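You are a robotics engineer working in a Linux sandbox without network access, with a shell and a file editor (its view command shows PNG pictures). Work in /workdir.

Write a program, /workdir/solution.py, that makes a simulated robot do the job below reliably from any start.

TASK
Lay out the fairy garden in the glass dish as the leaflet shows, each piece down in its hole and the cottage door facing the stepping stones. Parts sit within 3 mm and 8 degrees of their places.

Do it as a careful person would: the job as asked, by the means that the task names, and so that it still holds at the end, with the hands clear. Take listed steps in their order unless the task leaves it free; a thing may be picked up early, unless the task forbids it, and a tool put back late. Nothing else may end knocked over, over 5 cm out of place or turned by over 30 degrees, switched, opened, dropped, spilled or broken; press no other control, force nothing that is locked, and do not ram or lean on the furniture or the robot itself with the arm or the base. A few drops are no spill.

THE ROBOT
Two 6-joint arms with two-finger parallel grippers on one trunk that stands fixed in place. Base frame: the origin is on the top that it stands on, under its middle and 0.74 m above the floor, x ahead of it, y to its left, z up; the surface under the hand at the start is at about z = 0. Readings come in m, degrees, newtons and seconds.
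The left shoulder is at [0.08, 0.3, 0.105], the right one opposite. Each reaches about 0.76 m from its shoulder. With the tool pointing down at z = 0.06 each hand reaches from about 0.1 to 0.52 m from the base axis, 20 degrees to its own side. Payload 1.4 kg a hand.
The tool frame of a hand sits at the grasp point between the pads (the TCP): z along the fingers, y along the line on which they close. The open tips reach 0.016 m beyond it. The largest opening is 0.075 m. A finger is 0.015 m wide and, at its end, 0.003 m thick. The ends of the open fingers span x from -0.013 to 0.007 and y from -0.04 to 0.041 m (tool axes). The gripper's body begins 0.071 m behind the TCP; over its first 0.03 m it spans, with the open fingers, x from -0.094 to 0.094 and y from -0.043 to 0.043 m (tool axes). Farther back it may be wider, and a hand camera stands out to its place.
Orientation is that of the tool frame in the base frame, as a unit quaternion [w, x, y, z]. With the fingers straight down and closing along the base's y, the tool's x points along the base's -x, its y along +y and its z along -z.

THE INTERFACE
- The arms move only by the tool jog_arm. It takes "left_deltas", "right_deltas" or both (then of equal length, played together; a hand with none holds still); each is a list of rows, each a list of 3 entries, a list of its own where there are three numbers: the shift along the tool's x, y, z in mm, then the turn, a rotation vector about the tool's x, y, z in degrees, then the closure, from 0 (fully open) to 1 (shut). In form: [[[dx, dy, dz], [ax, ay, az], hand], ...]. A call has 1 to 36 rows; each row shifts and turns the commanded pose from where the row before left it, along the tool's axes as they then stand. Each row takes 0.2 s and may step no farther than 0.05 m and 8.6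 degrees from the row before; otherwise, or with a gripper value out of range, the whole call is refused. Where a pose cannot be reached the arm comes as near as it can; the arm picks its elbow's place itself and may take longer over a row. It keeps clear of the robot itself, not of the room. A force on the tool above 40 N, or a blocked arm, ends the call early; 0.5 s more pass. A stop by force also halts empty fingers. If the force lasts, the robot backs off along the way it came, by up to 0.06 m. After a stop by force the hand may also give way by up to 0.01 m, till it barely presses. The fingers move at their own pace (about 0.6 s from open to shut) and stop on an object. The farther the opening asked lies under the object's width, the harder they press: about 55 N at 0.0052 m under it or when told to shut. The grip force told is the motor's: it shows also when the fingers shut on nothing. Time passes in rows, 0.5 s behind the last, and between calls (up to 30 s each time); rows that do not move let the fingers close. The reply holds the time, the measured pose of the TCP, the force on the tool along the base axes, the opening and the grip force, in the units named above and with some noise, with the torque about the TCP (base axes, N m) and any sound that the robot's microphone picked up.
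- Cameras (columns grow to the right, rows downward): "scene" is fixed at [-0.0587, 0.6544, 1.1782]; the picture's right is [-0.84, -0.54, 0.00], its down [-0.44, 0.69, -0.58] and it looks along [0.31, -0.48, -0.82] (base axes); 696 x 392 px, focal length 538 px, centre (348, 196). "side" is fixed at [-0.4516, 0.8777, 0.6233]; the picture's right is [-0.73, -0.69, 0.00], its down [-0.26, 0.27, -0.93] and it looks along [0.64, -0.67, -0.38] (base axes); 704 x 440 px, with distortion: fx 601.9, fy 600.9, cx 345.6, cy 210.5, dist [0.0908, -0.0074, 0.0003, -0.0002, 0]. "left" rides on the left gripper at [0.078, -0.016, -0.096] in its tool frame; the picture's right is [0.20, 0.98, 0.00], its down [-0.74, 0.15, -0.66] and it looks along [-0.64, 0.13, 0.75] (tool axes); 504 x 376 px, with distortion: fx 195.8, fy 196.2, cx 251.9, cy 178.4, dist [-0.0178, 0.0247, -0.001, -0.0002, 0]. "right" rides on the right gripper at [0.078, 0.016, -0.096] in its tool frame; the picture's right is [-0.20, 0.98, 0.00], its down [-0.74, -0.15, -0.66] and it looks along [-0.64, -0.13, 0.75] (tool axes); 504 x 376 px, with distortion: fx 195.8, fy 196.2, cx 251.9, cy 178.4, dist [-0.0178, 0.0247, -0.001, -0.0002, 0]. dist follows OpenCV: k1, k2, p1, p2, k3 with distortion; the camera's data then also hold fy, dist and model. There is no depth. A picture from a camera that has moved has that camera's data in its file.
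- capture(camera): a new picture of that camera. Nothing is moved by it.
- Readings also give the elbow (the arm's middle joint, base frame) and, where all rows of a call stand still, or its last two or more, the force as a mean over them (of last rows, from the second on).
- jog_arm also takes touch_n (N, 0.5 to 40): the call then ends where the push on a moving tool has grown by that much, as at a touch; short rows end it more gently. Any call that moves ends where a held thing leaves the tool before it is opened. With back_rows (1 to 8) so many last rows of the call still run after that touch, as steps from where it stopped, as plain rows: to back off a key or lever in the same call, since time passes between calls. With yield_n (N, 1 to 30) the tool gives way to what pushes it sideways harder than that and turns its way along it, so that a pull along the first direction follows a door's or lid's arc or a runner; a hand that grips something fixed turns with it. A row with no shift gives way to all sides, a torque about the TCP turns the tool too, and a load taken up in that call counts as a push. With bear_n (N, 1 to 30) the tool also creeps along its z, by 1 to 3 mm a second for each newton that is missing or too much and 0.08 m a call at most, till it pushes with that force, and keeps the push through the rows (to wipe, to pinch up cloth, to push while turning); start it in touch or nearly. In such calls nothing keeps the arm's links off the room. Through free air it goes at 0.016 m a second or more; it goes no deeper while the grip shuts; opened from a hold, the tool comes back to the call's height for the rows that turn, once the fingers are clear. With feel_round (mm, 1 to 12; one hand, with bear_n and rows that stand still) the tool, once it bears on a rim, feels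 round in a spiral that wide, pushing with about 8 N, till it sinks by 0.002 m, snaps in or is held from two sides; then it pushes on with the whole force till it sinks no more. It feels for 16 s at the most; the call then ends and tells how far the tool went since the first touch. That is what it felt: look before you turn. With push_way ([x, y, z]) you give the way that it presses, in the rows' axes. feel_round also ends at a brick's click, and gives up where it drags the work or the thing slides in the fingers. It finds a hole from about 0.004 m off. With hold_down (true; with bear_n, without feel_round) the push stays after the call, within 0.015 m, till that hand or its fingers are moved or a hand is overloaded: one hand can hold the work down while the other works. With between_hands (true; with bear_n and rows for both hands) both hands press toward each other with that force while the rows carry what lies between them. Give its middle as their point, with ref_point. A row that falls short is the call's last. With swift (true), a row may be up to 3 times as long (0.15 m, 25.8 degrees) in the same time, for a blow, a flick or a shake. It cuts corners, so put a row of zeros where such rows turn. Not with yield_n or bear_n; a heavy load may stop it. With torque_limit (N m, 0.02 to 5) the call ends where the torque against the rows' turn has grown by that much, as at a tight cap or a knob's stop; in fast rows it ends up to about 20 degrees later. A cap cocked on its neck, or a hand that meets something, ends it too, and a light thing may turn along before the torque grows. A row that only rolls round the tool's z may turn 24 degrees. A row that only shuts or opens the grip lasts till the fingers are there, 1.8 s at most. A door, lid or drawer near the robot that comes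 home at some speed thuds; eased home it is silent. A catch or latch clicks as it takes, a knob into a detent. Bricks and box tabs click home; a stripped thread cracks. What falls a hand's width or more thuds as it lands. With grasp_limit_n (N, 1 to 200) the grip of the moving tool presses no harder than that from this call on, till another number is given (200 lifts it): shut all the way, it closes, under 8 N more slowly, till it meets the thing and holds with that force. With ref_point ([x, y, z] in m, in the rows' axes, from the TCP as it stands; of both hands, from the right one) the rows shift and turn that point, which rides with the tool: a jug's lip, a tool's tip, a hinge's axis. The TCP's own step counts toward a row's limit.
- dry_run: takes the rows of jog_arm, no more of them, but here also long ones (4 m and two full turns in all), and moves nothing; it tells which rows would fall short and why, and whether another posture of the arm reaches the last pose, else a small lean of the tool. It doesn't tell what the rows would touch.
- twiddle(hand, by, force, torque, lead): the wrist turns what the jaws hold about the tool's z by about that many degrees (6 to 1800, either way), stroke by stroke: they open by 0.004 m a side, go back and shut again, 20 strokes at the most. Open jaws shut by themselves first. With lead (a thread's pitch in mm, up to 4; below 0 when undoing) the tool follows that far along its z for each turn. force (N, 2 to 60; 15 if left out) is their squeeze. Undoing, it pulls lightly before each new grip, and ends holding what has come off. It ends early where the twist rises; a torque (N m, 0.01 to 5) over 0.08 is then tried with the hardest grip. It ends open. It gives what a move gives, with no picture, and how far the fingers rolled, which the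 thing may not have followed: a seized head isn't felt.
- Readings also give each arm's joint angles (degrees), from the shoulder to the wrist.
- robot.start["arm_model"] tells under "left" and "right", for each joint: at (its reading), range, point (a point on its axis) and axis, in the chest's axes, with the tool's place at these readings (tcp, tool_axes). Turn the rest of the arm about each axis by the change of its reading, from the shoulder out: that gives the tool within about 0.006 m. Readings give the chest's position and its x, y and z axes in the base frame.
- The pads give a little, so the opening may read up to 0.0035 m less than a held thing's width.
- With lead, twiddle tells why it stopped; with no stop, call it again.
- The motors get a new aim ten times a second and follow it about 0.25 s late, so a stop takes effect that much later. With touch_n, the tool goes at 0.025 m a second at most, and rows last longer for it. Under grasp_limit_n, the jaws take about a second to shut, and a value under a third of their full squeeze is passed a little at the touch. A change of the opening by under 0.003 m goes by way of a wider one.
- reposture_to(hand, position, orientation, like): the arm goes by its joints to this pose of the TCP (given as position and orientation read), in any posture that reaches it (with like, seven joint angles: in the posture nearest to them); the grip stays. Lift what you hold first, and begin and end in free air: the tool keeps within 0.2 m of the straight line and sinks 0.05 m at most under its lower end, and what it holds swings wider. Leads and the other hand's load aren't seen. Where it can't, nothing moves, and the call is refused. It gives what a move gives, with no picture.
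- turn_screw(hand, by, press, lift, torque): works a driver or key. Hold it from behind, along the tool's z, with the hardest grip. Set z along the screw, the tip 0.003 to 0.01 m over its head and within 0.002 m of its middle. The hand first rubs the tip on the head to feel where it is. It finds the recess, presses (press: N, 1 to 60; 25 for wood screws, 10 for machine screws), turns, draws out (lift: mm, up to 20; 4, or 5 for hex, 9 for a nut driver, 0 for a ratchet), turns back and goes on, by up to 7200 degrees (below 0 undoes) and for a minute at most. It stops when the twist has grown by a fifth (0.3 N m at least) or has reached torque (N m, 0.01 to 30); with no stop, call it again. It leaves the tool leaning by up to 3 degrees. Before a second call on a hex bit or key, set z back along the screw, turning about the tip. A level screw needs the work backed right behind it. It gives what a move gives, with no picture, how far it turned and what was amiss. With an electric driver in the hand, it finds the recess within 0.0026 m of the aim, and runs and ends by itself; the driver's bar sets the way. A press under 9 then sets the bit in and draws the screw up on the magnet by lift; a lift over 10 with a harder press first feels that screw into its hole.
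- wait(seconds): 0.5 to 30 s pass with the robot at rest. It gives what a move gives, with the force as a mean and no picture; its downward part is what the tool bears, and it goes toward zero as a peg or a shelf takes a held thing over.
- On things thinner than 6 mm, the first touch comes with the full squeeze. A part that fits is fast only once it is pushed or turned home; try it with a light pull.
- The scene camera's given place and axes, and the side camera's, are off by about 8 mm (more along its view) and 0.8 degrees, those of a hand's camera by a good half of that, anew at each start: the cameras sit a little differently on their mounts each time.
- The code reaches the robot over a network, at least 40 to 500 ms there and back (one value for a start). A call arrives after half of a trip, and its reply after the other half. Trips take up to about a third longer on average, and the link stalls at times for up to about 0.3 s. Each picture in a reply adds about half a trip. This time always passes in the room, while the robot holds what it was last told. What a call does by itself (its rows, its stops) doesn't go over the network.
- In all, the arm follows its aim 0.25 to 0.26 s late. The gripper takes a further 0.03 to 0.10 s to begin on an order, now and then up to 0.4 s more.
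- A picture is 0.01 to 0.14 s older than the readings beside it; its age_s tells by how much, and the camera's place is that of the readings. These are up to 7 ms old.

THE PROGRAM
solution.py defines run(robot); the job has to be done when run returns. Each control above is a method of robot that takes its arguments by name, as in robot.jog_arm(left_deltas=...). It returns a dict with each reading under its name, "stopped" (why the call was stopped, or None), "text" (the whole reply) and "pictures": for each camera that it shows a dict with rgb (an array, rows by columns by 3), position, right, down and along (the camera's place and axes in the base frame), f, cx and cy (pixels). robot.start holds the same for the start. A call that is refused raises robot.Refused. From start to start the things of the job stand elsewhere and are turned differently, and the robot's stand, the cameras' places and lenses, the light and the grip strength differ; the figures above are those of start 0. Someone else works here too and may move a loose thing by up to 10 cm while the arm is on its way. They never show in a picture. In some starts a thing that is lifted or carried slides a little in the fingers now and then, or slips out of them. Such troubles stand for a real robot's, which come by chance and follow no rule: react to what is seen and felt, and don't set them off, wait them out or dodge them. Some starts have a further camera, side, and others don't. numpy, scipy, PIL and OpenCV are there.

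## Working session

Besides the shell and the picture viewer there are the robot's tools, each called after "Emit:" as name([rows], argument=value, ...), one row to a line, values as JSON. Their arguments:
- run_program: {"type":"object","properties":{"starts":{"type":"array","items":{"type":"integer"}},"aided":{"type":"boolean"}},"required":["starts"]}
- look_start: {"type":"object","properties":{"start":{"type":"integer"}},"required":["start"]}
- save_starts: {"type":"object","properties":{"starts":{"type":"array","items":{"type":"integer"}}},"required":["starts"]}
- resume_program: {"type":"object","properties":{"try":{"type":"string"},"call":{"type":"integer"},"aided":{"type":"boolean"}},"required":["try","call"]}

Start 0 reads:
time: 0.0
left_position: [0.3935, 0.2957, 0.1184]
left_orientation: [-0.013, -0.003, 1.0, -0.003]
left_contact_force: [-0.2, -0.9, -0.9]
left_moment: [-0.01, 0.0, 0.03]
left_gripper_width: 0.075
left_gripper_force: 0.1
left_joint angles: [0.5, 25.0, 0.0, 75.7, 80.8, 89.7, 0.8]
left_elbow: [0.192, 0.2991, 0.344]
right_position: [0.3987, -0.2949, 0.12]
right_orientation: [-0.01, 0.002, 1.0, 0.005]
right_contact_force: [-0.5, 0.3, 0.1]
right_moment: [-0.02, 0.0, -0.02]
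right_gripper_width: 0.075
right_gripper_force: 0.2
right_joint angles: [0.5, 26.0, 0.0, 73.8, 81.3, 89.4, 0.7]
right_elbow: [0.1961, -0.2991, 0.3421]
chest position: [-0.0001, 0.0001, 0.1049]
chest axes: [[1.0, 0.0, 0.0], [0.0, 1.0, 0.0], [0.0, 0.0, 1.0]]
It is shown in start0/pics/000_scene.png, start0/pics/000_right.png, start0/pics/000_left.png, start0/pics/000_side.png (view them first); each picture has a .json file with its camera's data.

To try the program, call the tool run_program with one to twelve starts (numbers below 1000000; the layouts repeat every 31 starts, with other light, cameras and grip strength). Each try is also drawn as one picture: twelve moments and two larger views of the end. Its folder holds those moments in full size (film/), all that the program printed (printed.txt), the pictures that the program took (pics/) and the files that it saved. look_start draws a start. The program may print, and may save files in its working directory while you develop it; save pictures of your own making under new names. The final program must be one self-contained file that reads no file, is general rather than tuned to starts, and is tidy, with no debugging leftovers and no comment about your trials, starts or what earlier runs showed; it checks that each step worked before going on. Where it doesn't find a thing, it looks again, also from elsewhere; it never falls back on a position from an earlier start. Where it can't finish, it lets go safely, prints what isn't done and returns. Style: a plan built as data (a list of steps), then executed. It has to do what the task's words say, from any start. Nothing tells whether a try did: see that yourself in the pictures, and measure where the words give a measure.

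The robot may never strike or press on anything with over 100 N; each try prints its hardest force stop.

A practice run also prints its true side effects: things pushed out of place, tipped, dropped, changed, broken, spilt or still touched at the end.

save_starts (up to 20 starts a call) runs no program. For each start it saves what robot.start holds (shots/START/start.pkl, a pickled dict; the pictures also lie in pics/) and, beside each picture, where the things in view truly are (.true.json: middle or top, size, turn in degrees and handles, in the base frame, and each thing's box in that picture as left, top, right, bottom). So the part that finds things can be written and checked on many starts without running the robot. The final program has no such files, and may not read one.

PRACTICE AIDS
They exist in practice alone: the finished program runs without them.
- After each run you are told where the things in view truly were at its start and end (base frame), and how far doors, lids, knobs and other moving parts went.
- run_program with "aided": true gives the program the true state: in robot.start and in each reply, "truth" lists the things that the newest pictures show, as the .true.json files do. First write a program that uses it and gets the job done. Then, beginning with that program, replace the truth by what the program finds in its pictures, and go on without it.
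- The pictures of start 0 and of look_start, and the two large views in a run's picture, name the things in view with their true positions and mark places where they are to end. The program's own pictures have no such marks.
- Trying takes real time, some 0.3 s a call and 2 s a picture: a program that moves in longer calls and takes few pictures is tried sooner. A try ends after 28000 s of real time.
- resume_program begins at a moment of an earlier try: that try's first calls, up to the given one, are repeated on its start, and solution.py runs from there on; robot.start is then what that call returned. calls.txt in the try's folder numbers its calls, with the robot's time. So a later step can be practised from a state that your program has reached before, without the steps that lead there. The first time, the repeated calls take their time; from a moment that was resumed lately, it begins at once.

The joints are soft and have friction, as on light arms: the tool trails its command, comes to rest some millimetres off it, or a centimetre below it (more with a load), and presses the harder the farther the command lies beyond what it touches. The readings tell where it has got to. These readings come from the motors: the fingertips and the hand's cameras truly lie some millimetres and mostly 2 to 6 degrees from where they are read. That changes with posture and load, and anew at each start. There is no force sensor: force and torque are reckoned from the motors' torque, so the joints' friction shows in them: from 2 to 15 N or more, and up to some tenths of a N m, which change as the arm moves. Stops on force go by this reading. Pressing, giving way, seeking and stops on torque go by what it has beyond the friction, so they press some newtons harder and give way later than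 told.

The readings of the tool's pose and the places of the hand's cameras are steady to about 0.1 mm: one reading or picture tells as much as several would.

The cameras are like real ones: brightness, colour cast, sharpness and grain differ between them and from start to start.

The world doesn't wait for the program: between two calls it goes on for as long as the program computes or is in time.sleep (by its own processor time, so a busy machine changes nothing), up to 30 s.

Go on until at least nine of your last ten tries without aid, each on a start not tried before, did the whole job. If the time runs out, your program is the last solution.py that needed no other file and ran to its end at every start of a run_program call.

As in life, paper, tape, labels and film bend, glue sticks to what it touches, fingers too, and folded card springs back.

```bash
cd /workdir; ls -laR . | head -60; cat start0/pics/*.json; nproc; free -g; python3 -c "import cv2, scipy, numpy; print(cv2.__version__, scipy.__version__, numpy.__version__)"; pip list 2>/dev/null
```

```text
.:
total 16
drwxr-xr-x  4 agent agent 4096 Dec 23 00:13 .
drwxr-xr-x 22 root  root  4096 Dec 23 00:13 ..
drwxr-xr-x  2 agent agent 4096 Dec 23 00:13 pics
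drwxr-xr-x  3 agent agent 4096 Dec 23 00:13 start0

./pics:
total 8
drwxr-xr-x 2 agent agent 4096 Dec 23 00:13 .
drwxr-xr-x 4 agent agent 4096 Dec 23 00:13 ..

./start0:
total 12
drwxr-xr-x 3 agent agent 4096 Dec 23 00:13 .
drwxr-xr-x 4 agent agent 4096 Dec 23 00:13 ..
drwxr-xr-x 2 agent agent 4096 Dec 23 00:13 pics

./start0/pics:
total 1420
drwxr-xr-x 2 agent agent   4096 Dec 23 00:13 .
drwxr-xr-x 3 agent agent   4096 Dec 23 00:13 ..
-rw-r--r-- 1 agent agent    274 Jan  1  1970 000_left.json
-rw-r--r-- 1 agent agent 299282 Jan  1  1970 000_left.png
-rw-r--r-- 1 agent agent    278 Jan  1  1970 000_right.json
-rw-r--r-- 1 agent agent 263102 Jan  1  1970 000_right.png
-rw-r--r-- 1 agent agent    199 Jan  1  1970 000_scene.json
-rw-r--r-- 1 agent agent 387685 Jan  1  1970 000_scene.png
-rw-r--r-- 1 agent agent    279 Jan  1  1970 000_side.json
-rw-r--r-- 1 agent agent 467205 Jan  1  1970 000_side.png
{"position": [0.317, 0.2794, 0.2174], "right": [-0.209, 0.9779, 0.0006], "down": [0.7538, 0.1608, 0.6372], "along": [0.623, 0.1337, -0.7707], "f": 195.8, "cx": 251.9, "cy": 178.4, "fy": 196.2, "dist": [-0.0178, 0.0247, -0.001, -0.0002, 0], "model": "radial", "age_s": 0.026}{"position": [0.3229, -0.2803, 0.2187], "right": [0.2062, 0.9785, 0.0068], "down": [0.7501, -0.1625, 0.641], "along": [0.6283, -0.1271, -0.7675], "f": 195.8, "cx": 251.9, "cy": 178.4, "fy": 196.2, "dist": [-0.0178, 0.0247, -0.001, -0.0002, 0], "model": "radial", "age_s": 0.035}{"position": [-0.0587, 0.6544, 1.1782], "right": [-0.8392, -0.5439, 0.0], "down": [-0.4449, 0.6865, -0.5752], "along": [0.3128, -0.4827, -0.818], "f": 538.5, "cx": 348.0, "cy": 196.0, "age_s": 0.044}{"position": [-0.4516, 0.8777, 0.6233], "right": [-0.7268, -0.6868, 0.0], "down": [-0.2581, 0.2731, -0.9267], "along": [0.6365, -0.6736, -0.3758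], "f": 601.9, "cx": 345.6, "cy": 210.5, "fy": 600.9, "dist": [0.0908, -0.0074, 0.0003, -0.0002, 0], "model": "radial", "age_s": 0.082}2
               total        used        free      shared  buff/cache   available
Mem:               3           0           3           0           0           3
Swap:              0           0           0
4.12.0 1.16.1 2.3.5
```

View /workdir/start0/pics/000_scene.png

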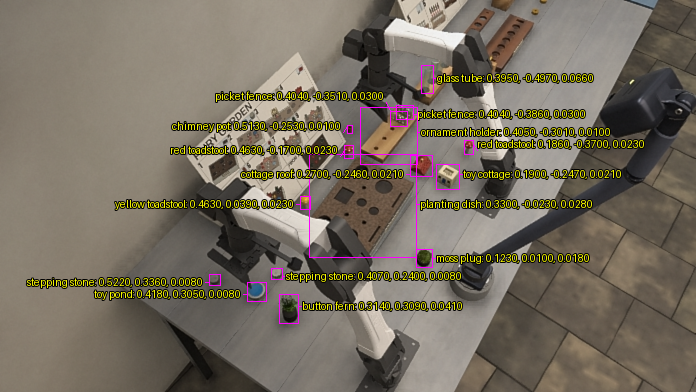

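View /workdir/start0/pics/000_right.png

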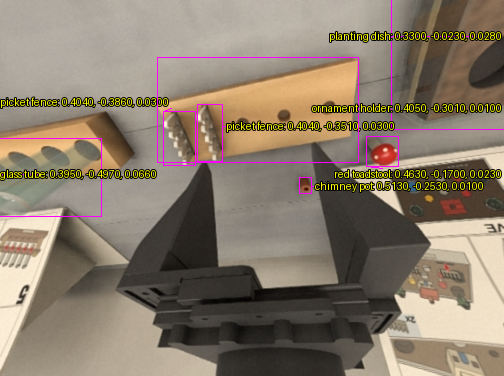

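View /workdir/start0/pics/000_left.png

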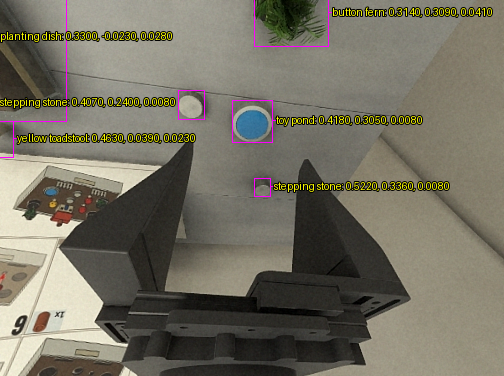

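View /workdir/start0/pics/000_side.png

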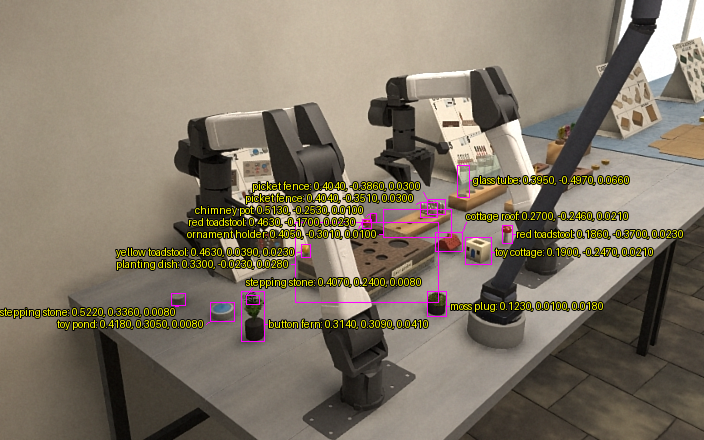

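Emit:
save_starts(starts=[0,1,2,3,4,5,6,7,8,9,10,11,12,13,14,15,16,17,18,19])

```text
shots/0: start.pkl, pics/000_scene.true.json, pics/000_right.true.json, pics/000_left.true.json, pics/000_side.true.json
shots/1: start.pkl, pics/000_scene.true.json, pics/000_right.true.json, pics/000_left.true.json, pics/000_side.true.json
shots/2: start.pkl, pics/000_scene.true.json, pics/000_right.true.json, pics/000_left.true.json, pics/000_side.true.json
shots/3: start.pkl, pics/000_scene.true.json, pics/000_right.true.json, pics/000_left.true.json, pics/000_side.true.json
shots/4: start.pkl, pics/000_scene.true.json, pics/000_right.true.json, pics/000_left.true.json, pics/000_side.true.json
shots/5: start.pkl, pics/000_scene.true.json, pics/000_right.true.json, pics/000_left.true.json, pics/000_side.true.json
shots/6: start.pkl, pics/000_scene.true.json, pics/000_right.true.json, pics/000_left.true.json, pics/000_side.true.json
shots/7: start.pkl, pics/000_scene.true.json, pics/000_right.true.json, pics/000_left.true.json, pics/000_side.true.json
shots/8: start.pkl, pics/000_scene.true.json, pics/000_right.true.json, pics/000_left.true.json, pics/000_side.true.json
shots/9: start.pkl, pics/000_scene.true.json, pics/000_right.true.json, pics/000_left.true.json, pics/000_side.true.json
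shots/10: start.pkl, pics/000_scene.true.json, pics/000_right.true.json, pics/000_left.true.json, pics/000_side.true.json
shots/11: start.pkl, pics/000_scene.true.json, pics/000_right.true.json, pics/000_left.true.json, pics/000_side.true.json
shots/12: start.pkl, pics/000_scene.true.json, pics/000_right.true.json, pics/000_left.true.json, pics/000_side.true.json
shots/13: start.pkl, pics/000_scene.true.json, pics/000_right.true.json, pics/000_left.true.json, pics/000_side.true.json
shots/14: start.pkl, pics/000_scene.true.json, pics/000_right.true.json, pics/000_left.true.json, pics/000_side.true.json
shots/15: start.pkl, pics/000_scene.true.json, pics/000_right.true.json, pics/000_left.true.json, pics/000_side.true.json
shots/16: start.pkl, pics/000_scene.true.json, pics/000_right.true.json, pics/000_left.true.json, pics/000_side.true.json
shots/17: start.pkl, pics/000_scene.true.json, pics/000_right.true.json, pics/000_left.true.json, pics/000_side.true.json
shots/18: start.pkl, pics/000_scene.true.json, pics/000_right.true.json, pics/000_left.true.json, pics/000_side.true.json
shots/19: start.pkl, pics/000_scene.true.json, pics/000_right.true.json, pics/000_left.true.json, pics/000_side.true.json
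```

```bash
cd /workdir; ls -la shots/0 shots/0/pics; cat shots/0/pics/000_scene.true.json; echo; python3 -c "
import pickle
d=pickle.load(open('shots/0/start.pkl','rb'))
for k,v in d.items():
    if k=='pictures':
        for c,p in v.items(): print(c,{kk:(vv if kk!='rgb' else vv.shape) for kk,vv in p.items()})
    else: print(k,':',v)
"
```

```text
shots/0:
total 2836
drwxr-xr-x  3 agent agent    4096 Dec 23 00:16 .
drwxr-xr-x 22 agent agent    4096 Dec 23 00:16 ..
drwxr-xr-x  2 agent agent    4096 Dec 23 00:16 pics
-rw-r--r--  1 agent agent 2890218 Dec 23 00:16 start.pkl

shots/0/pics:
total 1412
drwxr-xr-x 2 agent agent   4096 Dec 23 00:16 .
drwxr-xr-x 3 agent agent   4096 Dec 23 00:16 ..
-rw-r--r-- 1 agent agent    274 Jan  1  1970 000_left.json
-rw-r--r-- 1 agent agent 304336 Jan  1  1970 000_left.png
-rw-r--r-- 1 agent agent   2480 Jan  1  1970 000_left.true.json
-rw-r--r-- 1 agent agent    278 Jan  1  1970 000_right.json
-rw-r--r-- 1 agent agent 259415 Jan  1  1970 000_right.png
-rw-r--r-- 1 agent agent   2512 Jan  1  1970 000_right.true.json
-rw-r--r-- 1 agent agent    199 Jan  1  1970 000_scene.json
-rw-r--r-- 1 agent agent 369712 Jan  1  1970 000_scene.png
-rw-r--r-- 1 agent agent   2772 Jan  1  1970 000_scene.true.json
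-rw-r--r-- 1 agent agent    279 Jan  1  1970 000_side.json
-rw-r--r-- 1 agent agent 459986 Jan  1  1970 000_side.png
-rw-r--r-- 1 agent agent   2774 Jan  1  1970 000_side.true.json
{"time_s": 0.0, "things": [{"name": "planting dish", "centre": [0.33, -0.023, 0.028], "size": [0.27, 0.184, 0.055], "yaw": -88.0, "tilt": 0, "foot_top_z": [0.0, 0.055], "box": [309, 154, 416, 257]}, {"name": "stepping stone", "centre": [0.407, 0.24, 0.008], "size": [0.024, 0.024, 0.015], "yaw": 30.0, "tilt": 0, "foot_top_z": [0.0, 0.015], "box": [271, 268, 282, 279]}, {"name": "stepping stone", "centre": [0.522, 0.336, 0.008], "size": [0.024, 0.024, 0.015], "yaw": 137.0, "tilt": 0, "foot_top_z": [0.0, 0.015], "box": [209, 274, 220, 285]}, {"name": "toy pond", "centre": [0.418, 0.305, 0.008], "size": [0.044, 0.044, 0.016], "yaw": -144.0, "tilt": 0, "foot_top_z": [0.0, 0.016], "box": [247, 282, 266, 301]}, {"name": "moss plug", "centre": [0.123, 0.01, 0.018], "size": [0.036, 0.036, 0.036], "yaw": -117.0, "tilt": 0, "foot_top_z": [0.0, 0.036], "box": [416, 249, 432, 267]}, {"name": "toy cottage", "centre": [0.19, -0.247, 0.021], "size": [0.044, 0.036, 0.042], "yaw": 176.0, "tilt": 0, "foot_top_z": [0.0, 0.042], "box": [436, 164, 459, 189]}, {"name": "button fern", "centre": [0.314, 0.309, 0.041], "size": [0.042, 0.04, 0.081], "yaw": 78.0, "tilt": 0, "foot_top_z": [0.0, 0.081], "box": [279, 294, 298, 323]}, {"name": "red toadstool", "centre": [0.186, -0.37, 0.023], "size": [0.024, 0.024, 0.045], "yaw": -41.0, "tilt": 0, "foot_top_z": [0.0, 0.045], "box": [464, 140, 473, 154]}, {"name": "red toadstool", "centre": [0.463, -0.17, 0.023], "size": [0.024, 0.024, 0.045], "yaw": 135.0, "tilt": 0, "foot_top_z": [0.0, 0.045], "box": [344, 145, 353, 158]}, {"name": "yellow toadstool", "centre": [0.463, 0.039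, 0.023], "size": [0.024, 0.024, 0.045], "yaw": -160.0, "tilt": 0, "foot_top_z": [0.0, 0.045], "box": [300, 196, 310, 209]}, {"name": "picket fence", "centre": [0.404, -0.351, 0.03], "size": [0.052, 0.004, 0.037], "yaw": 0.0, "tilt": 0, "foot_top_z": [0.011, 0.048], "box": [390, 111, 407, 126]}, {"name": "picket fence", "centre": [0.404, -0.386, 0.03], "size": [0.052, 0.004, 0.037], "yaw": 0.0, "tilt": 0, "foot_top_z": [0.011, 0.048], "box": [396, 105, 413, 119]}, {"name": "cottage roof", "centre": [0.27, -0.246, 0.021], "size": [0.052, 0.044, 0.042], "yaw": 93.0, "tilt": 0, "foot_top_z": [0.0, 0.042], "box": [410, 155, 432, 176]}, {"name": "chimney pot", "centre": [0.513, -0.253, 0.01], "size": [0.014, 0.014, 0.02], "yaw": -15.0, "tilt": 0, "foot_top_z": [0.0, 0.02], "box": [347, 125, 352, 133]}, {"name": "ornament holder", "centre": [0.405, -0.301, 0.01], "size": [0.2, 0.075, 0.02], "yaw": -90.0, "tilt": 0, "foot_top_z": [0.0, 0.02], "box": [360, 107, 417, 164]}, {"name": "glass tube", "centre": [0.395, -0.497, 0.066], "size": [0.024, 0.024, 0.115], "yaw": -90.0, "tilt": 0, "foot_top_z": [0.008, 0.123], "box": [421, 65, 433, 93]}]}
stopped : None
text : time: 0.0
left_position: [0.3935, 0.2957, 0.1184]
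left_orientation: [-0.013, -0.003, 1.0, -0.003]
left_contact_force: [-0.2, -0.9, -0.9]
left_moment: [-0.01, 0.0, 0.03]
left_gripper_width: 0.075
left_gripper_force: 0.1
left_joint angles: [0.5, 25.0, 0.0, 75.7, 80.8, 89.7, 0.8]
left_elbow: [0.192, 0.2991, 0.344]
right_position: [0.3987, -0.2949, 0.12]
right_orientation: [-0.01, 0.002, 1.0, 0.005]
right_contact_force: [-0.5, 0.3, 0.1]
right_moment: [-0.02, 0.0, -0.02]
right_gripper_width: 0.075
right_gripper_force: 0.2
right_joint angles: [0.5, 26.0, 0.0, 73.8, 81.3, 89.4, 0.7]
right_elbow: [0.1961, -0.2991, 0.3421]
chest position: [-0.0001, 0.0001, 0.1049]
chest axes: [[1.0, 0.0, 0.0], [0.0, 1.0, 0.0], [0.0, 0.0, 1.0]]
time : 0.0
left_position : [0.3935, 0.2957, 0.1184]
left_orientation : [-0.013, -0.003, 1.0, -0.003]
left_contact_force : [-0.2, -0.9, -0.9]
left_moment : [-0.01, 0.0, 0.03]
left_gripper_width : 0.075
left_gripper_force : 0.1
left_joint angles : [0.5, 25.0, 0.0, 75.7, 80.8, 89.7, 0.8]
left_elbow : [0.192, 0.2991, 0.344]
right_position : [0.3987, -0.2949, 0.12]
right_orientation : [-0.01, 0.002, 1.0, 0.005]
right_contact_force : [-0.5, 0.3, 0.1]
right_moment : [-0.02, 0.0, -0.02]
right_gripper_width : 0.075
right_gripper_force : 0.2
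right_joint angles : [0.5, 26.0, 0.0, 73.8, 81.3, 89.4, 0.7]
right_elbow : [0.1961, -0.2991, 0.3421]
chest position : [-0.0001, 0.0001, 0.1049]
chest axes : [[1.0, 0.0, 0.0], [0.0, 1.0, 0.0], [0.0, 0.0, 1.0]]
scene {'position': array([-0.0587,  0.6544,  1.1782]), 'right': array([-0.8392, -0.5439,  0.    ]), 'down': array([-0.4449,  0.6865, -0.5752]), 'along': array([ 0.3128, -0.4827, -0.818 ]), 'f': 538.5, 'cx': 348.0, 'cy': 196.0, 'age_s': 0.044, 'rgb': (392, 696, 3)}
right {'position': array([ 0.3229, -0.2803,  0.2187]), 'right': array([0.2062, 0.9785, 0.0068]), 'down': array([ 0.7501, -0.1625,  0.641 ]), 'along': array([ 0.6283, -0.1271, -0.7675]), 'f': 195.8, 'cx': 251.9, 'cy': 178.4, 'fy': 196.2, 'dist': array([-0.0178,  0.0247, -0.001 , -0.0002,  0.    ]), 'model': 'radial', 'age_s': 0.035, 'rgb': (376, 504, 3)}
left {'position': array([0.317 , 0.2794, 0.2174]), 'right': array([-2.090e-01,  9.779e-01,  6.000e-04]), 'down': array([0.7538, 0.1608, 0.6372]), 'along': array([ 0.623 ,  0.1337, -0.7707]), 'f': 195.8, 'cx': 251.9, 'cy': 178.4, 'fy': 196.2, 'dist': array([-0.0178,  0.0247, -0.001 , -0.0002,  0.    ]), 'model': 'radial', 'age_s': 0.026, 'rgb': (376, 504, 3)}
side {'position': array([-0.4516,  0.8777,  0.6233]), 'right': array([-0.7268, -0.6868,  0.    ]), 'down': array([-0.2581,  0.2731, -0.9267]), 'along': array([ 0.6365, -0.6736, -0.3758]), 'f': 601.9, 'cx': 345.6, 'cy': 210.5, 'fy': 600.9, 'dist': array([ 0.0908, -0.0074,  0.0003, -0.0002,  0.    ]), 'model': 'radial', 'age_s': 0.082, 'rgb': (440, 704, 3)}
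arm_model : {'left': {'at': [0.49, 25.0, 0.0, 75.69, 80.78, 89.68, 0.82], 'range': [[-148.0, 173.0], [-88.0, 118.0], [0.0, 0.0], [2.0, 175.0], [-88.0, 88.0], [2.0, 178.0], [-118.0, 118.0]], 'point': [[0.06, 0.3, -0.0409], [0.08, 0.2998, 0.0], [0.08, 0.2998, 0.0], [0.1916, 0.2989, 0.2393], [0.4435, 0.2967, 0.2528], [0.481, 0.2964, 0.1778], [0.4406, 0.2966, 0.1435]], 'axis': [[0.0, 0.0, -1.0], [0.0085, 1.0, 0.0], [0.0, 0.0, 0.0], [0.0085, 1.0, 0.0], [0.0085, 1.0, 0.0], [0.9996, -0.0085, -0.0257], [0.0258, 0.0053, 0.9997]], 'slides': [False, False, False, False, False, False, False], 'tcp': [0.3933, 0.2956, 0.0137], 'tool_axes': [[-0.9997, -0.0058, 0.0258], [-0.0059, 1.0, -0.0051], [-0.0258, -0.0053, -0.9997]]}, 'right': {'at': [0.46, 26.01, 0.0, 73.83, 81.25, 89.4, 0.67], 'range': [[-148.0, 173.0], [-88.0, 118.0], [0.0, 0.0], [2.0, 175.0], [-88.0, 88.0], [2.0, 178.0], [-118.0, 118.0]], 'point': [[0.06, -0.3, -0.0409], [0.08, -0.2998, 0.0], [0.08, -0.2998, 0.0], [0.1958, -0.2989, 0.2373], [0.4474, -0.2968, 0.2545], [0.4855, -0.2966, 0.1798], [0.4453, -0.2965, 0.1452]], 'axis': [[0.0, 0.0, 1.0], [-0.0081, 1.0, 0.0], [0.0, 0.0, 0.0], [-0.0081, 1.0, 0.0], [-0.0081, 1.0, 0.0], [-0.9998, -0.0081, 0.0192], [-0.0193, 0.0103, -0.9998]], 'slides': [False, False, False, False, False, False, False], 'tcp': [0.3988, -0.295, 0.0151], 'tool_axes': [[-0.9998, 0.0035, 0.0193], [0.0037, 0.9999, 0.0102], [-0.0193, 0.0103, -0.9998]]}}
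```

Emit:
save_starts(starts=[20,21,22,23,24,25,26,27,28,29,30,31,32,33,34,35,36,37,38,39])

```text
shots/20: start.pkl, pics/000_scene.true.json, pics/000_right.true.json, pics/000_left.true.json, pics/000_side.true.json
shots/21: start.pkl, pics/000_scene.true.json, pics/000_right.true.json, pics/000_left.true.json, pics/000_side.true.json
shots/22: start.pkl, pics/000_scene.true.json, pics/000_right.true.json, pics/000_left.true.json, pics/000_side.true.json
shots/23: start.pkl, pics/000_scene.true.json, pics/000_right.true.json, pics/000_left.true.json, pics/000_side.true.json
shots/24: start.pkl, pics/000_scene.true.json, pics/000_right.true.json, pics/000_left.true.json, pics/000_side.true.json
shots/25: start.pkl, pics/000_scene.true.json, pics/000_right.true.json, pics/000_left.true.json, pics/000_side.true.json
shots/26: start.pkl, pics/000_scene.true.json, pics/000_right.true.json, pics/000_left.true.json, pics/000_side.true.json
shots/27: start.pkl, pics/000_scene.true.json, pics/000_right.true.json, pics/000_left.true.json, pics/000_side.true.json
shots/28: start.pkl, pics/000_scene.true.json, pics/000_right.true.json, pics/000_left.true.json, pics/000_side.true.json
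shots/29: start.pkl, pics/000_scene.true.json, pics/000_right.true.json, pics/000_left.true.json, pics/000_side.true.json
shots/30: start.pkl, pics/000_scene.true.json, pics/000_right.true.json, pics/000_left.true.json, pics/000_side.true.json
shots/31: start.pkl, pics/000_scene.true.json, pics/000_right.true.json, pics/000_left.true.json, pics/000_side.true.json
shots/32: start.pkl, pics/000_scene.true.json, pics/000_right.true.json, pics/000_left.true.json, pics/000_side.true.json
shots/33: start.pkl, pics/000_scene.true.json, pics/000_right.true.json, pics/000_left.true.json, pics/000_side.true.json
shots/34: start.pkl, pics/000_scene.true.json, pics/000_right.true.json, pics/000_left.true.json, pics/000_side.true.json
shots/35: start.pkl, pics/000_scene.true.json, pics/000_right.true.json, pics/000_left.true.json, pics/000_side.true.json
shots/36: start.pkl, pics/000_scene.true.json, pics/000_right.true.json, pics/000_left.true.json, pics/000_side.true.json
shots/37: start.pkl, pics/000_scene.true.json, pics/000_right.true.json, pics/000_left.true.json, pics/000_side.true.json
shots/38: start.pkl, pics/000_scene.true.json, pics/000_right.true.json, pics/000_left.true.json, pics/000_side.true.json
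shots/39: start.pkl, pics/000_scene.true.json, pics/000_right.true.json, pics/000_left.true.json, pics/000_side.true.json
```

```bash
cd /workdir; mkdir -p tmp dev; cat > dev/mont.py <<'E'
import cv2,sys,numpy as np
def mont(files,out,cols=2,scale=1.0,crop=None,labels=None):
    ims=[]
    for i,f in enumerate(files):
        im=cv2.imread(f) if isinstance(f,str) else f
        if im is None: continue
        if crop: im=im[crop[1]:crop[3],crop[0]:crop[2]]
        im=cv2.resize(im,None,fx=scale,fy=scale,interpolation=cv2.INTER_CUBIC if scale>1 else cv2.INTER_AREA)
        if labels: cv2.putText(im,str(labels[i]),(3,14),0,0.5,(0,255,255),1)
        ims.append(im)
    h=max(i.shape[0] for i in ims);w=max(i.shape[1] for i in ims)
    rows=(len(ims)+cols-1)//cols
    M=np.zeros((h*rows,w*cols,3),np.uint8)
    for k,im in enumerate(ims): M[k//cols*h:k//cols*h+im.shape[0],k%cols*w:k%cols*w+im.shape[1]]=im
    cv2.imwrite(out,M)
E
python3 -c "
import sys;sys.path.insert(0,'dev')
from mont import *
mont(['shots/0/pics/000_scene.png'],'tmp/a.png',1,4,(190,40,520,340))
mont(['shots/%d/pics/000_scene.png'%i for i in range(1,7)],'tmp/b.png',2,1.2,labels=range(1,7))
"
```

```text
(no output)
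```

View /workdir/tmp/a.png

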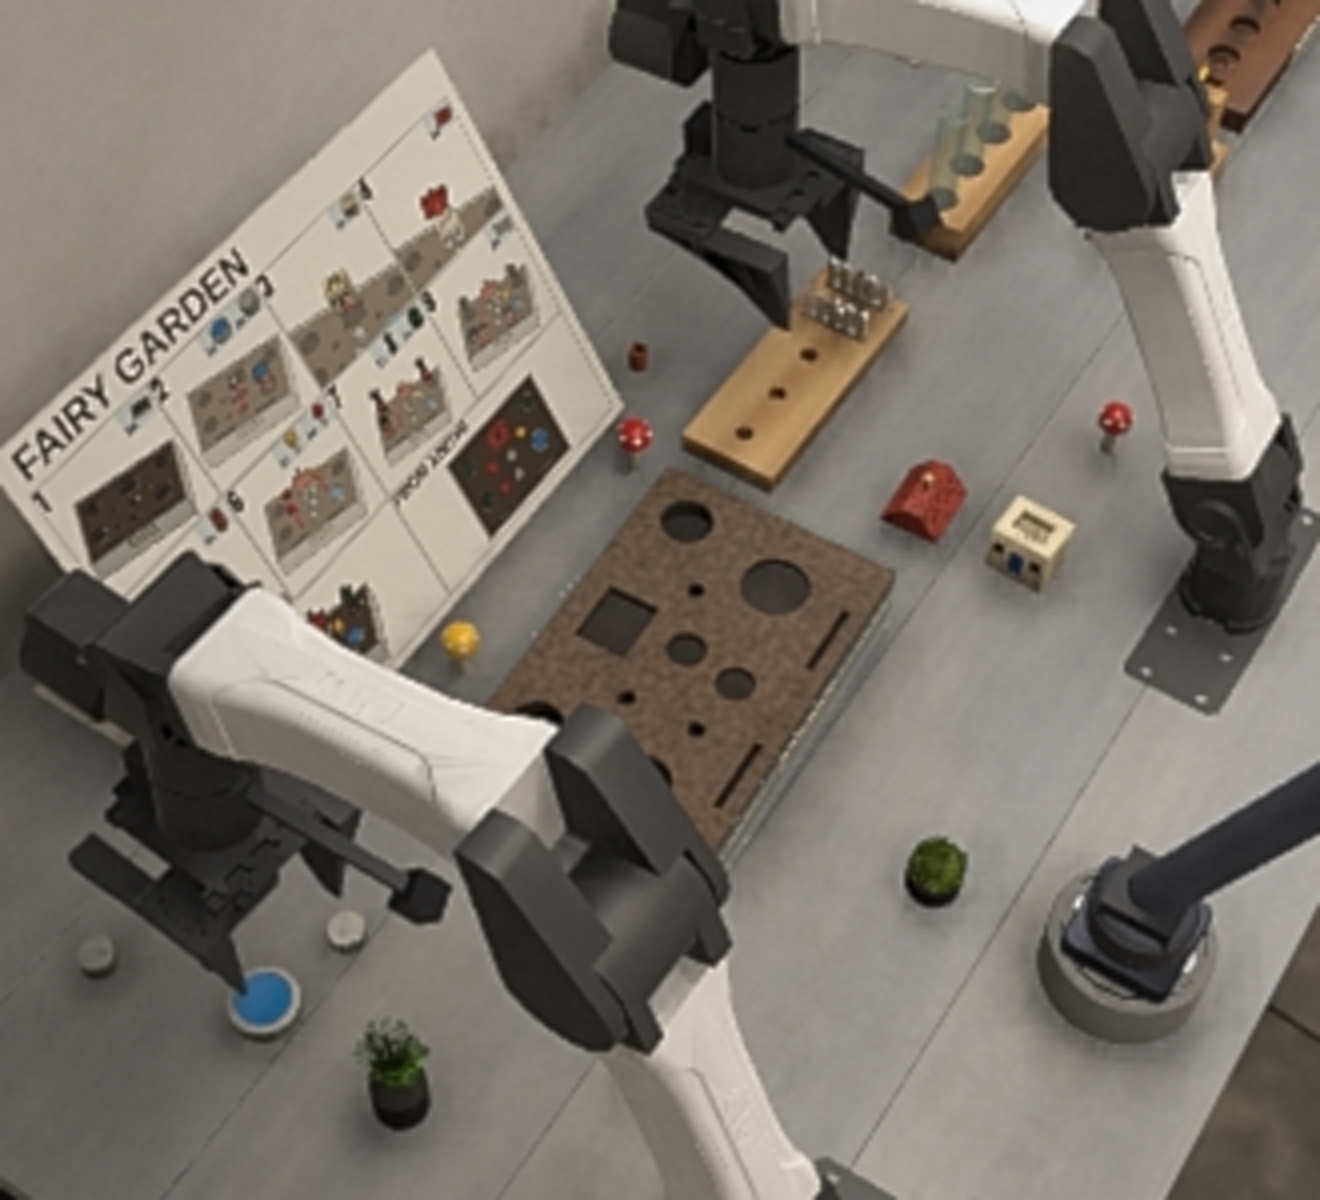

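View /workdir/tmp/b.png

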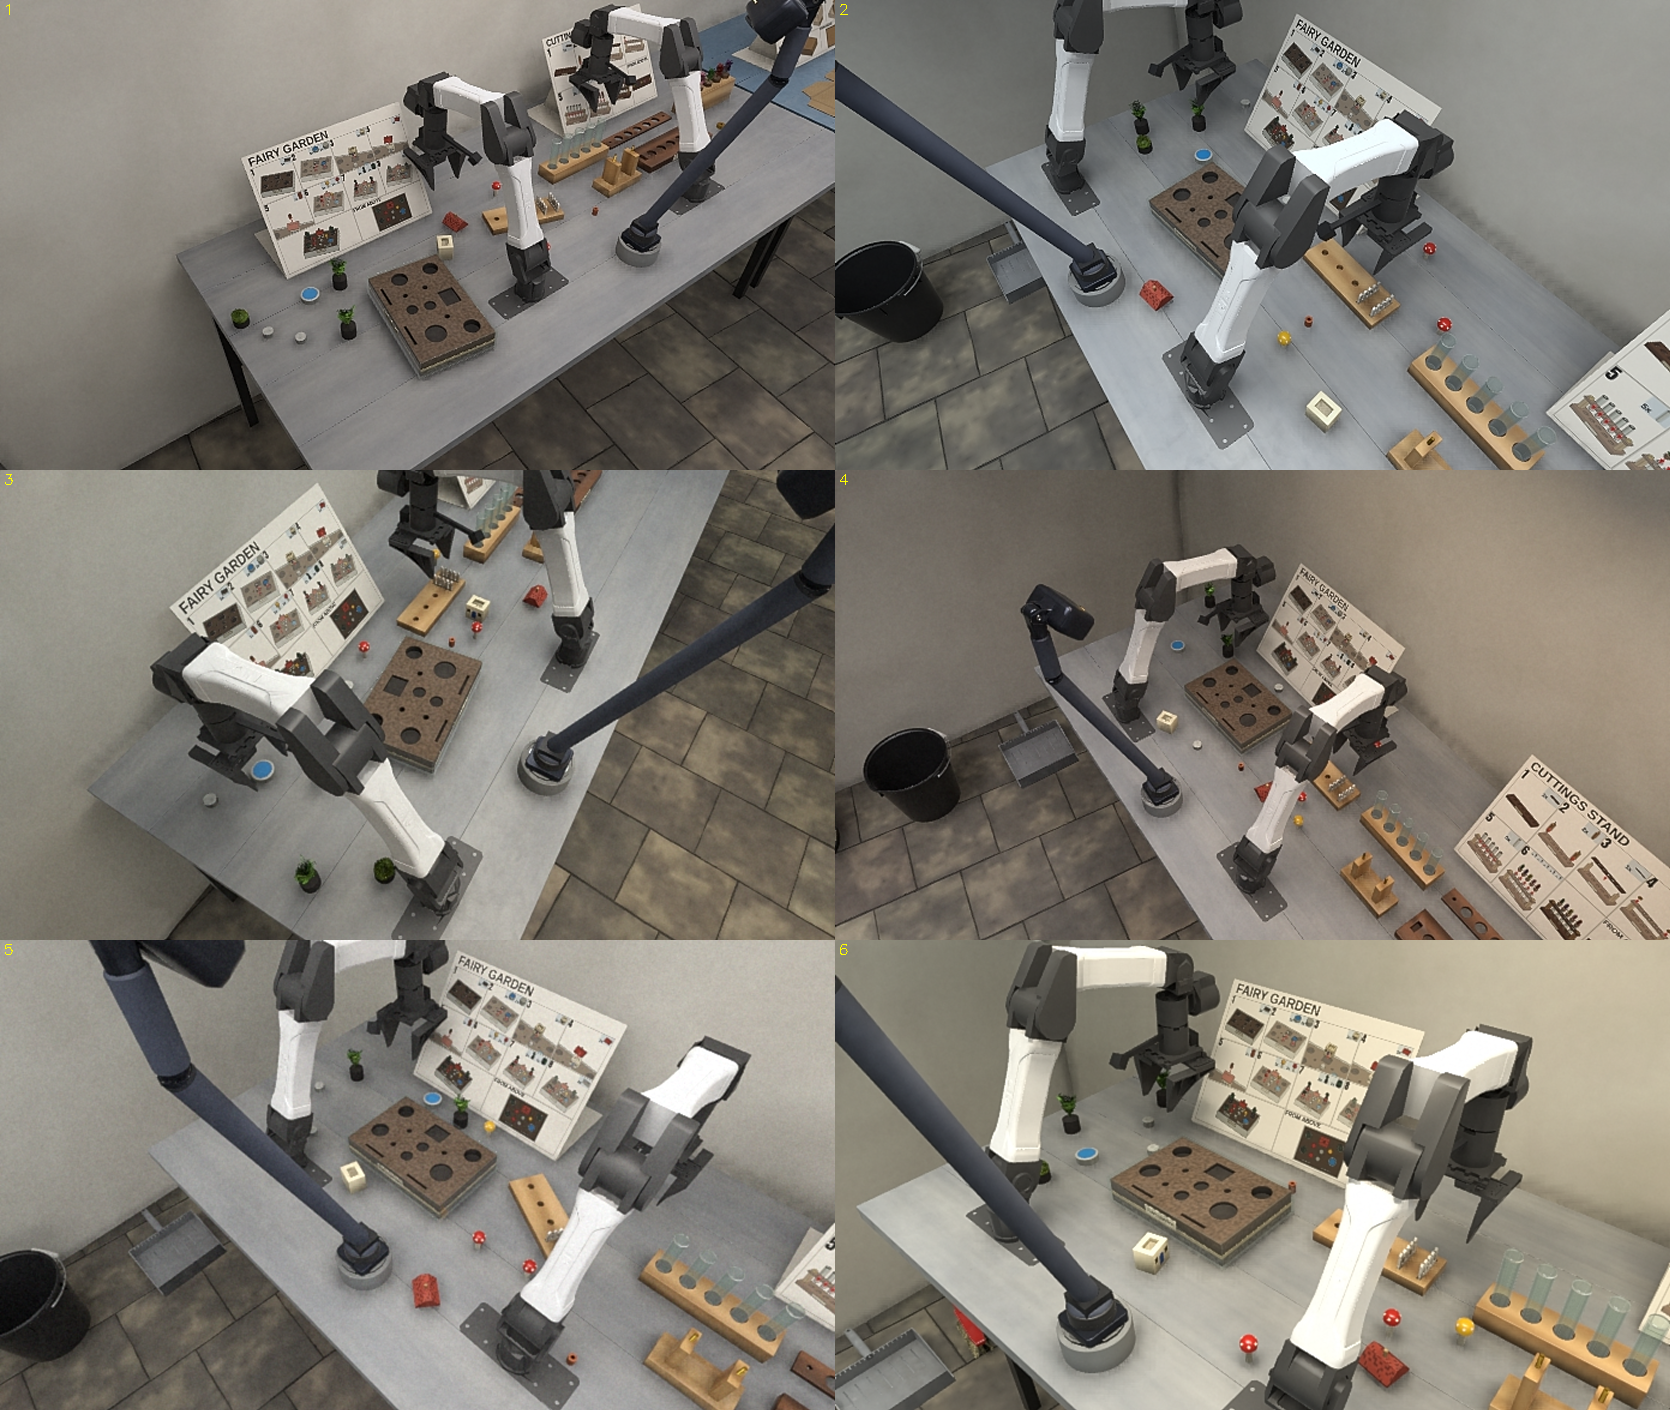

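```bash
cd /workdir; cat > dev/truth.py <<'E'
import json,glob
def truth(s):
    th=[]
    for f in sorted(glob.glob(f'/workdir/shots/{s}/pics/*.true.json')):
        for t in json.load(open(f))['things']:
            if not any(u['name']==t['name'] and u['centre']==t['centre'] for u in th if 'centre' in u and 'centre' in t): th.append(t)
    return th
E
python3 -c "
import sys;sys.path.insert(0,'dev')
from truth import *
import pickle,numpy as np,cv2
from collections import Counter
ims=[]
col={'planting dish':(60,80,120),'stepping stone':(120,120,120),'toy pond':(255,120,0),'moss plug':(0,160,120),'toy cottage':(120,200,220),'button fern':(0,120,0),'red toadstool':(0,0,255),'yellow toadstool':(0,200,255),'picket fence':(200,0,200),'cottage roof':(40,40,160),'chimney pot':(0,80,180),'ornament holder':(60,150,210)}
for s in range(31):
    th=truth(s)
    d=pickle.load(open(f'shots/{s}/start.pkl','rb'))
    c=Counter(t['name'] for t in th)
    g=lambda n:[(t['centre'][:2],t['yaw']) for t in th if t['name']==n]
    print(s,'dish',g('planting dish'),'hold',g('ornament holder'),len(th),[(t['name'],t['tilt']) for t in th if t.get('tilt')],set(c)-set(col),d['pictures']['scene']['position'].round(2),d['pictures']['left']['f'],d['left_position'])
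    im=np.full((240,480,3),255,np.uint8)
    P=lambda x,y:(int(260-y*300),int(215-x*300))
    for y in (.3,-.3):
        cv2.circle(im,P(.06,y),12,(0,0,0),-1);cv2.circle(im,P(.06,y),int(.5*300),(200,200,200),1)
    for t in th:
        r=((0,0),(t['size'][0],t['size'][1]),t['yaw']);b=cv2.boxPoints(r)+t['centre'][:2]
        cv2.polylines(im,[np.array([P(*p) for p in b])],True,col.get(t['name'],(0,0,0)),2)
    cv2.putText(im,str(s),(3,14),0,.5,(0,0,0),1);cv2.rectangle(im,(0,0),(479,239),(0,0,0),1)
    ims.append(im)
from mont import *
mont(ims,'tmp/a.png',4)
"
```

```text
0 dish [([0.33, -0.023], -88.0)] hold [([0.405, -0.301], -90.0)] 16 [] {'glass tube'} [-0.06  0.65  1.18] 195.8 [0.3935, 0.2957, 0.1184]
1 dish [([0.131, 0.536], 171.0)] hold [] 16 [('yellow toadstool', 36)] {'glass tube'} [-0.62  1.1   1.11] 195.8 [0.3926, 0.2947, 0.12]
2 dish [([0.275, -0.015], -83.0)] hold [([0.405, -0.28], -90.0)] 16 [] set() [-0.06 -0.62  0.84] 195.8 [0.3963, 0.295, 0.1149]
3 dish [([0.281, -0.006], -83.0)] hold [([0.405, -0.28], -90.0)] 16 [] set() [-0.02  0.53  0.89] 195.8 [0.3993, 0.2944, 0.1053]
4 dish [([0.32, 0.141], -87.0)] hold [([0.375, -0.173], -89.0)] 16 [] set() [-0.32 -0.84  1.38] 195.8 [0.3977, 0.2951, 0.1281]
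5 dish [([0.255, 0.1], -90.0)] hold [] 16 [] {'glass tube'} [-0.26 -0.4   0.84] 195.8 [0.3942, 0.2946, 0.1233]
6 dish [([0.305, 0.1], -90.0)] hold [] 16 [] {'glass tube'} [-0.3  -0.54  0.7 ] 195.8 [0.3976, 0.297, 0.1102]
7 dish [([0.256, -0.056], 153.0)] hold [([0.373, -0.324], -85.0)] 16 [] set() [ 0.49 -0.88  0.62] 195.8 [0.3978, 0.2945, 0.1253]
8 dish [([0.258, -0.038], -9.0)] hold [([0.386, -0.345], -91.0)] 16 [] set() [ 0.61 -0.61  0.86] 195.8 [0.3991, 0.2953, 0.1187]
9 dish [([0.261, -0.081], 89.0)] hold [([0.381, -0.361], -78.0)] 16 [] set() [-0.27  0.35  0.82] 195.8 [0.3984, 0.2949, 0.115]
10 dish [([0.307, 0.005], -174.0)] hold [([0.339, -0.24], -118.0)] 16 [] set() [-0.12 -0.67  0.81] 195.8 [0.3976, 0.2945, 0.1158]
11 dish [([0.315, 0.145], -85.0)] hold [([0.36, -0.185], -95.0)] 16 [] set() [-0.32 -0.83  1.48] 195.8 [0.3992, 0.2947, 0.115]
12 dish [([0.305, -0.05], -90.0)] hold [([0.383, -0.331], -98.0)] 16 [] set() [ 0.57 -0.58  0.88] 195.8 [0.3988, 0.2952, 0.1227]
13 dish [([0.255, 0.1], -90.0)] hold [] 16 [] {'glass tube'} [-0.2  -0.58  0.72] 195.8 [0.3924, 0.2945, 0.1187]
14 dish [([0.305, 0.2], -90.0)] hold [] 16 [] {'glass tube'} [-0.25 -0.29  0.82] 195.8 [0.3994, 0.2945, 0.1217]
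15 dish [([0.327, -0.032], -14.0)] hold [([0.41, -0.273], -87.0)] 16 [] set() [-0.29  0.5   0.78] 195.8 [0.3975, 0.2942, 0.1157]
16 dish [([0.316, -0.006], -91.0)] hold [([0.418, -0.285], -87.0)] 16 [] set() [-0.11 -0.45  0.92] 195.8 [0.3993, 0.2946, 0.109]
17 dish [([0.314, 0.129], -94.0)] hold [] 16 [] {'glass tube'} [-0.42 -0.57  0.66] 195.8 [0.398, 0.2945, 0.1153]
18 dish [([0.303, -0.084], -89.0)] hold [([0.288, -0.409], -94.0)] 16 [] set() [-0.43 -0.91  0.86] 195.8 [0.3991, 0.2949, 0.1121]
19 dish [([0.317, 0.218], -85.0)] hold [] 16 [] {'glass tube'} [-0.24 -0.93  1.26] 195.8 [0.3978, 0.2953, 0.1166]
20 dish [([0.21, 0.018], 69.0)] hold [([0.392, -0.258], -87.0)] 16 [] set() [-0.22  0.54  1.26] 195.8 [0.3969, 0.2943, 0.1147]
21 dish [([0.255, 0.1], -90.0)] hold [] 16 [] {'glass tube'} [-0.37 -0.86  0.91] 195.8 [0.3934, 0.2952, 0.1157]
22 dish [([0.333, 0.209], -94.0)] hold [] 16 [] {'glass tube'} [0.47 1.03 1.15] 195.8 [0.1951, 0.6283, 0.1133]
23 dish [([0.289, 0.431], 10.0)] hold [] 16 [] {'oak upright'} [-0.2  -0.48  1.26] 195.8 [0.3936, 0.2943, 0.1208]
24 dish [([0.315, 0.477], -179.0)] hold [] 16 [] {'oak upright'} [-0.53  1.13  1.01] 195.8 [0.3976, 0.2949, 0.1283]
25 dish [([0.338, -0.003], -96.0)] hold [([0.403, -0.287], -99.0)] 16 [] set() [-0.2  -0.85  1.1 ] 195.8 [0.3993, 0.2946, 0.104]
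26 dish [([0.287, 0.09], 90.0)] hold [] 16 [] {'glass tube'} [-0.46 -0.53  0.69] 195.8 [0.3989, 0.2945, 0.1248]
27 dish [([0.26, -0.056], -179.0)] hold [([0.432, -0.295], -91.0)] 16 [] set() [-0.08 -0.77  1.13] 195.8 [0.3969, 0.295, 0.1188]
28 dish [([0.291, 0.084], -89.0)] hold [] 16 [] {'glass tube'} [-0.15 -0.64  0.65] 195.8 [0.397, 0.2947, 0.1165]
29 dish [([0.287, 0.109], -91.0)] hold [] 16 [] {'glass tube'} [-0.38 -0.52  0.66] 195.8 [0.3915, 0.2947, 0.1186]
30 dish [([0.34, -0.016], -85.0)] hold [([0.419, -0.275], -88.0)] 16 [('red toadstool', 77)] set() [-0.24 -0.68  0.76] 195.8 [0.3982, 0.2953, 0.1156]
```

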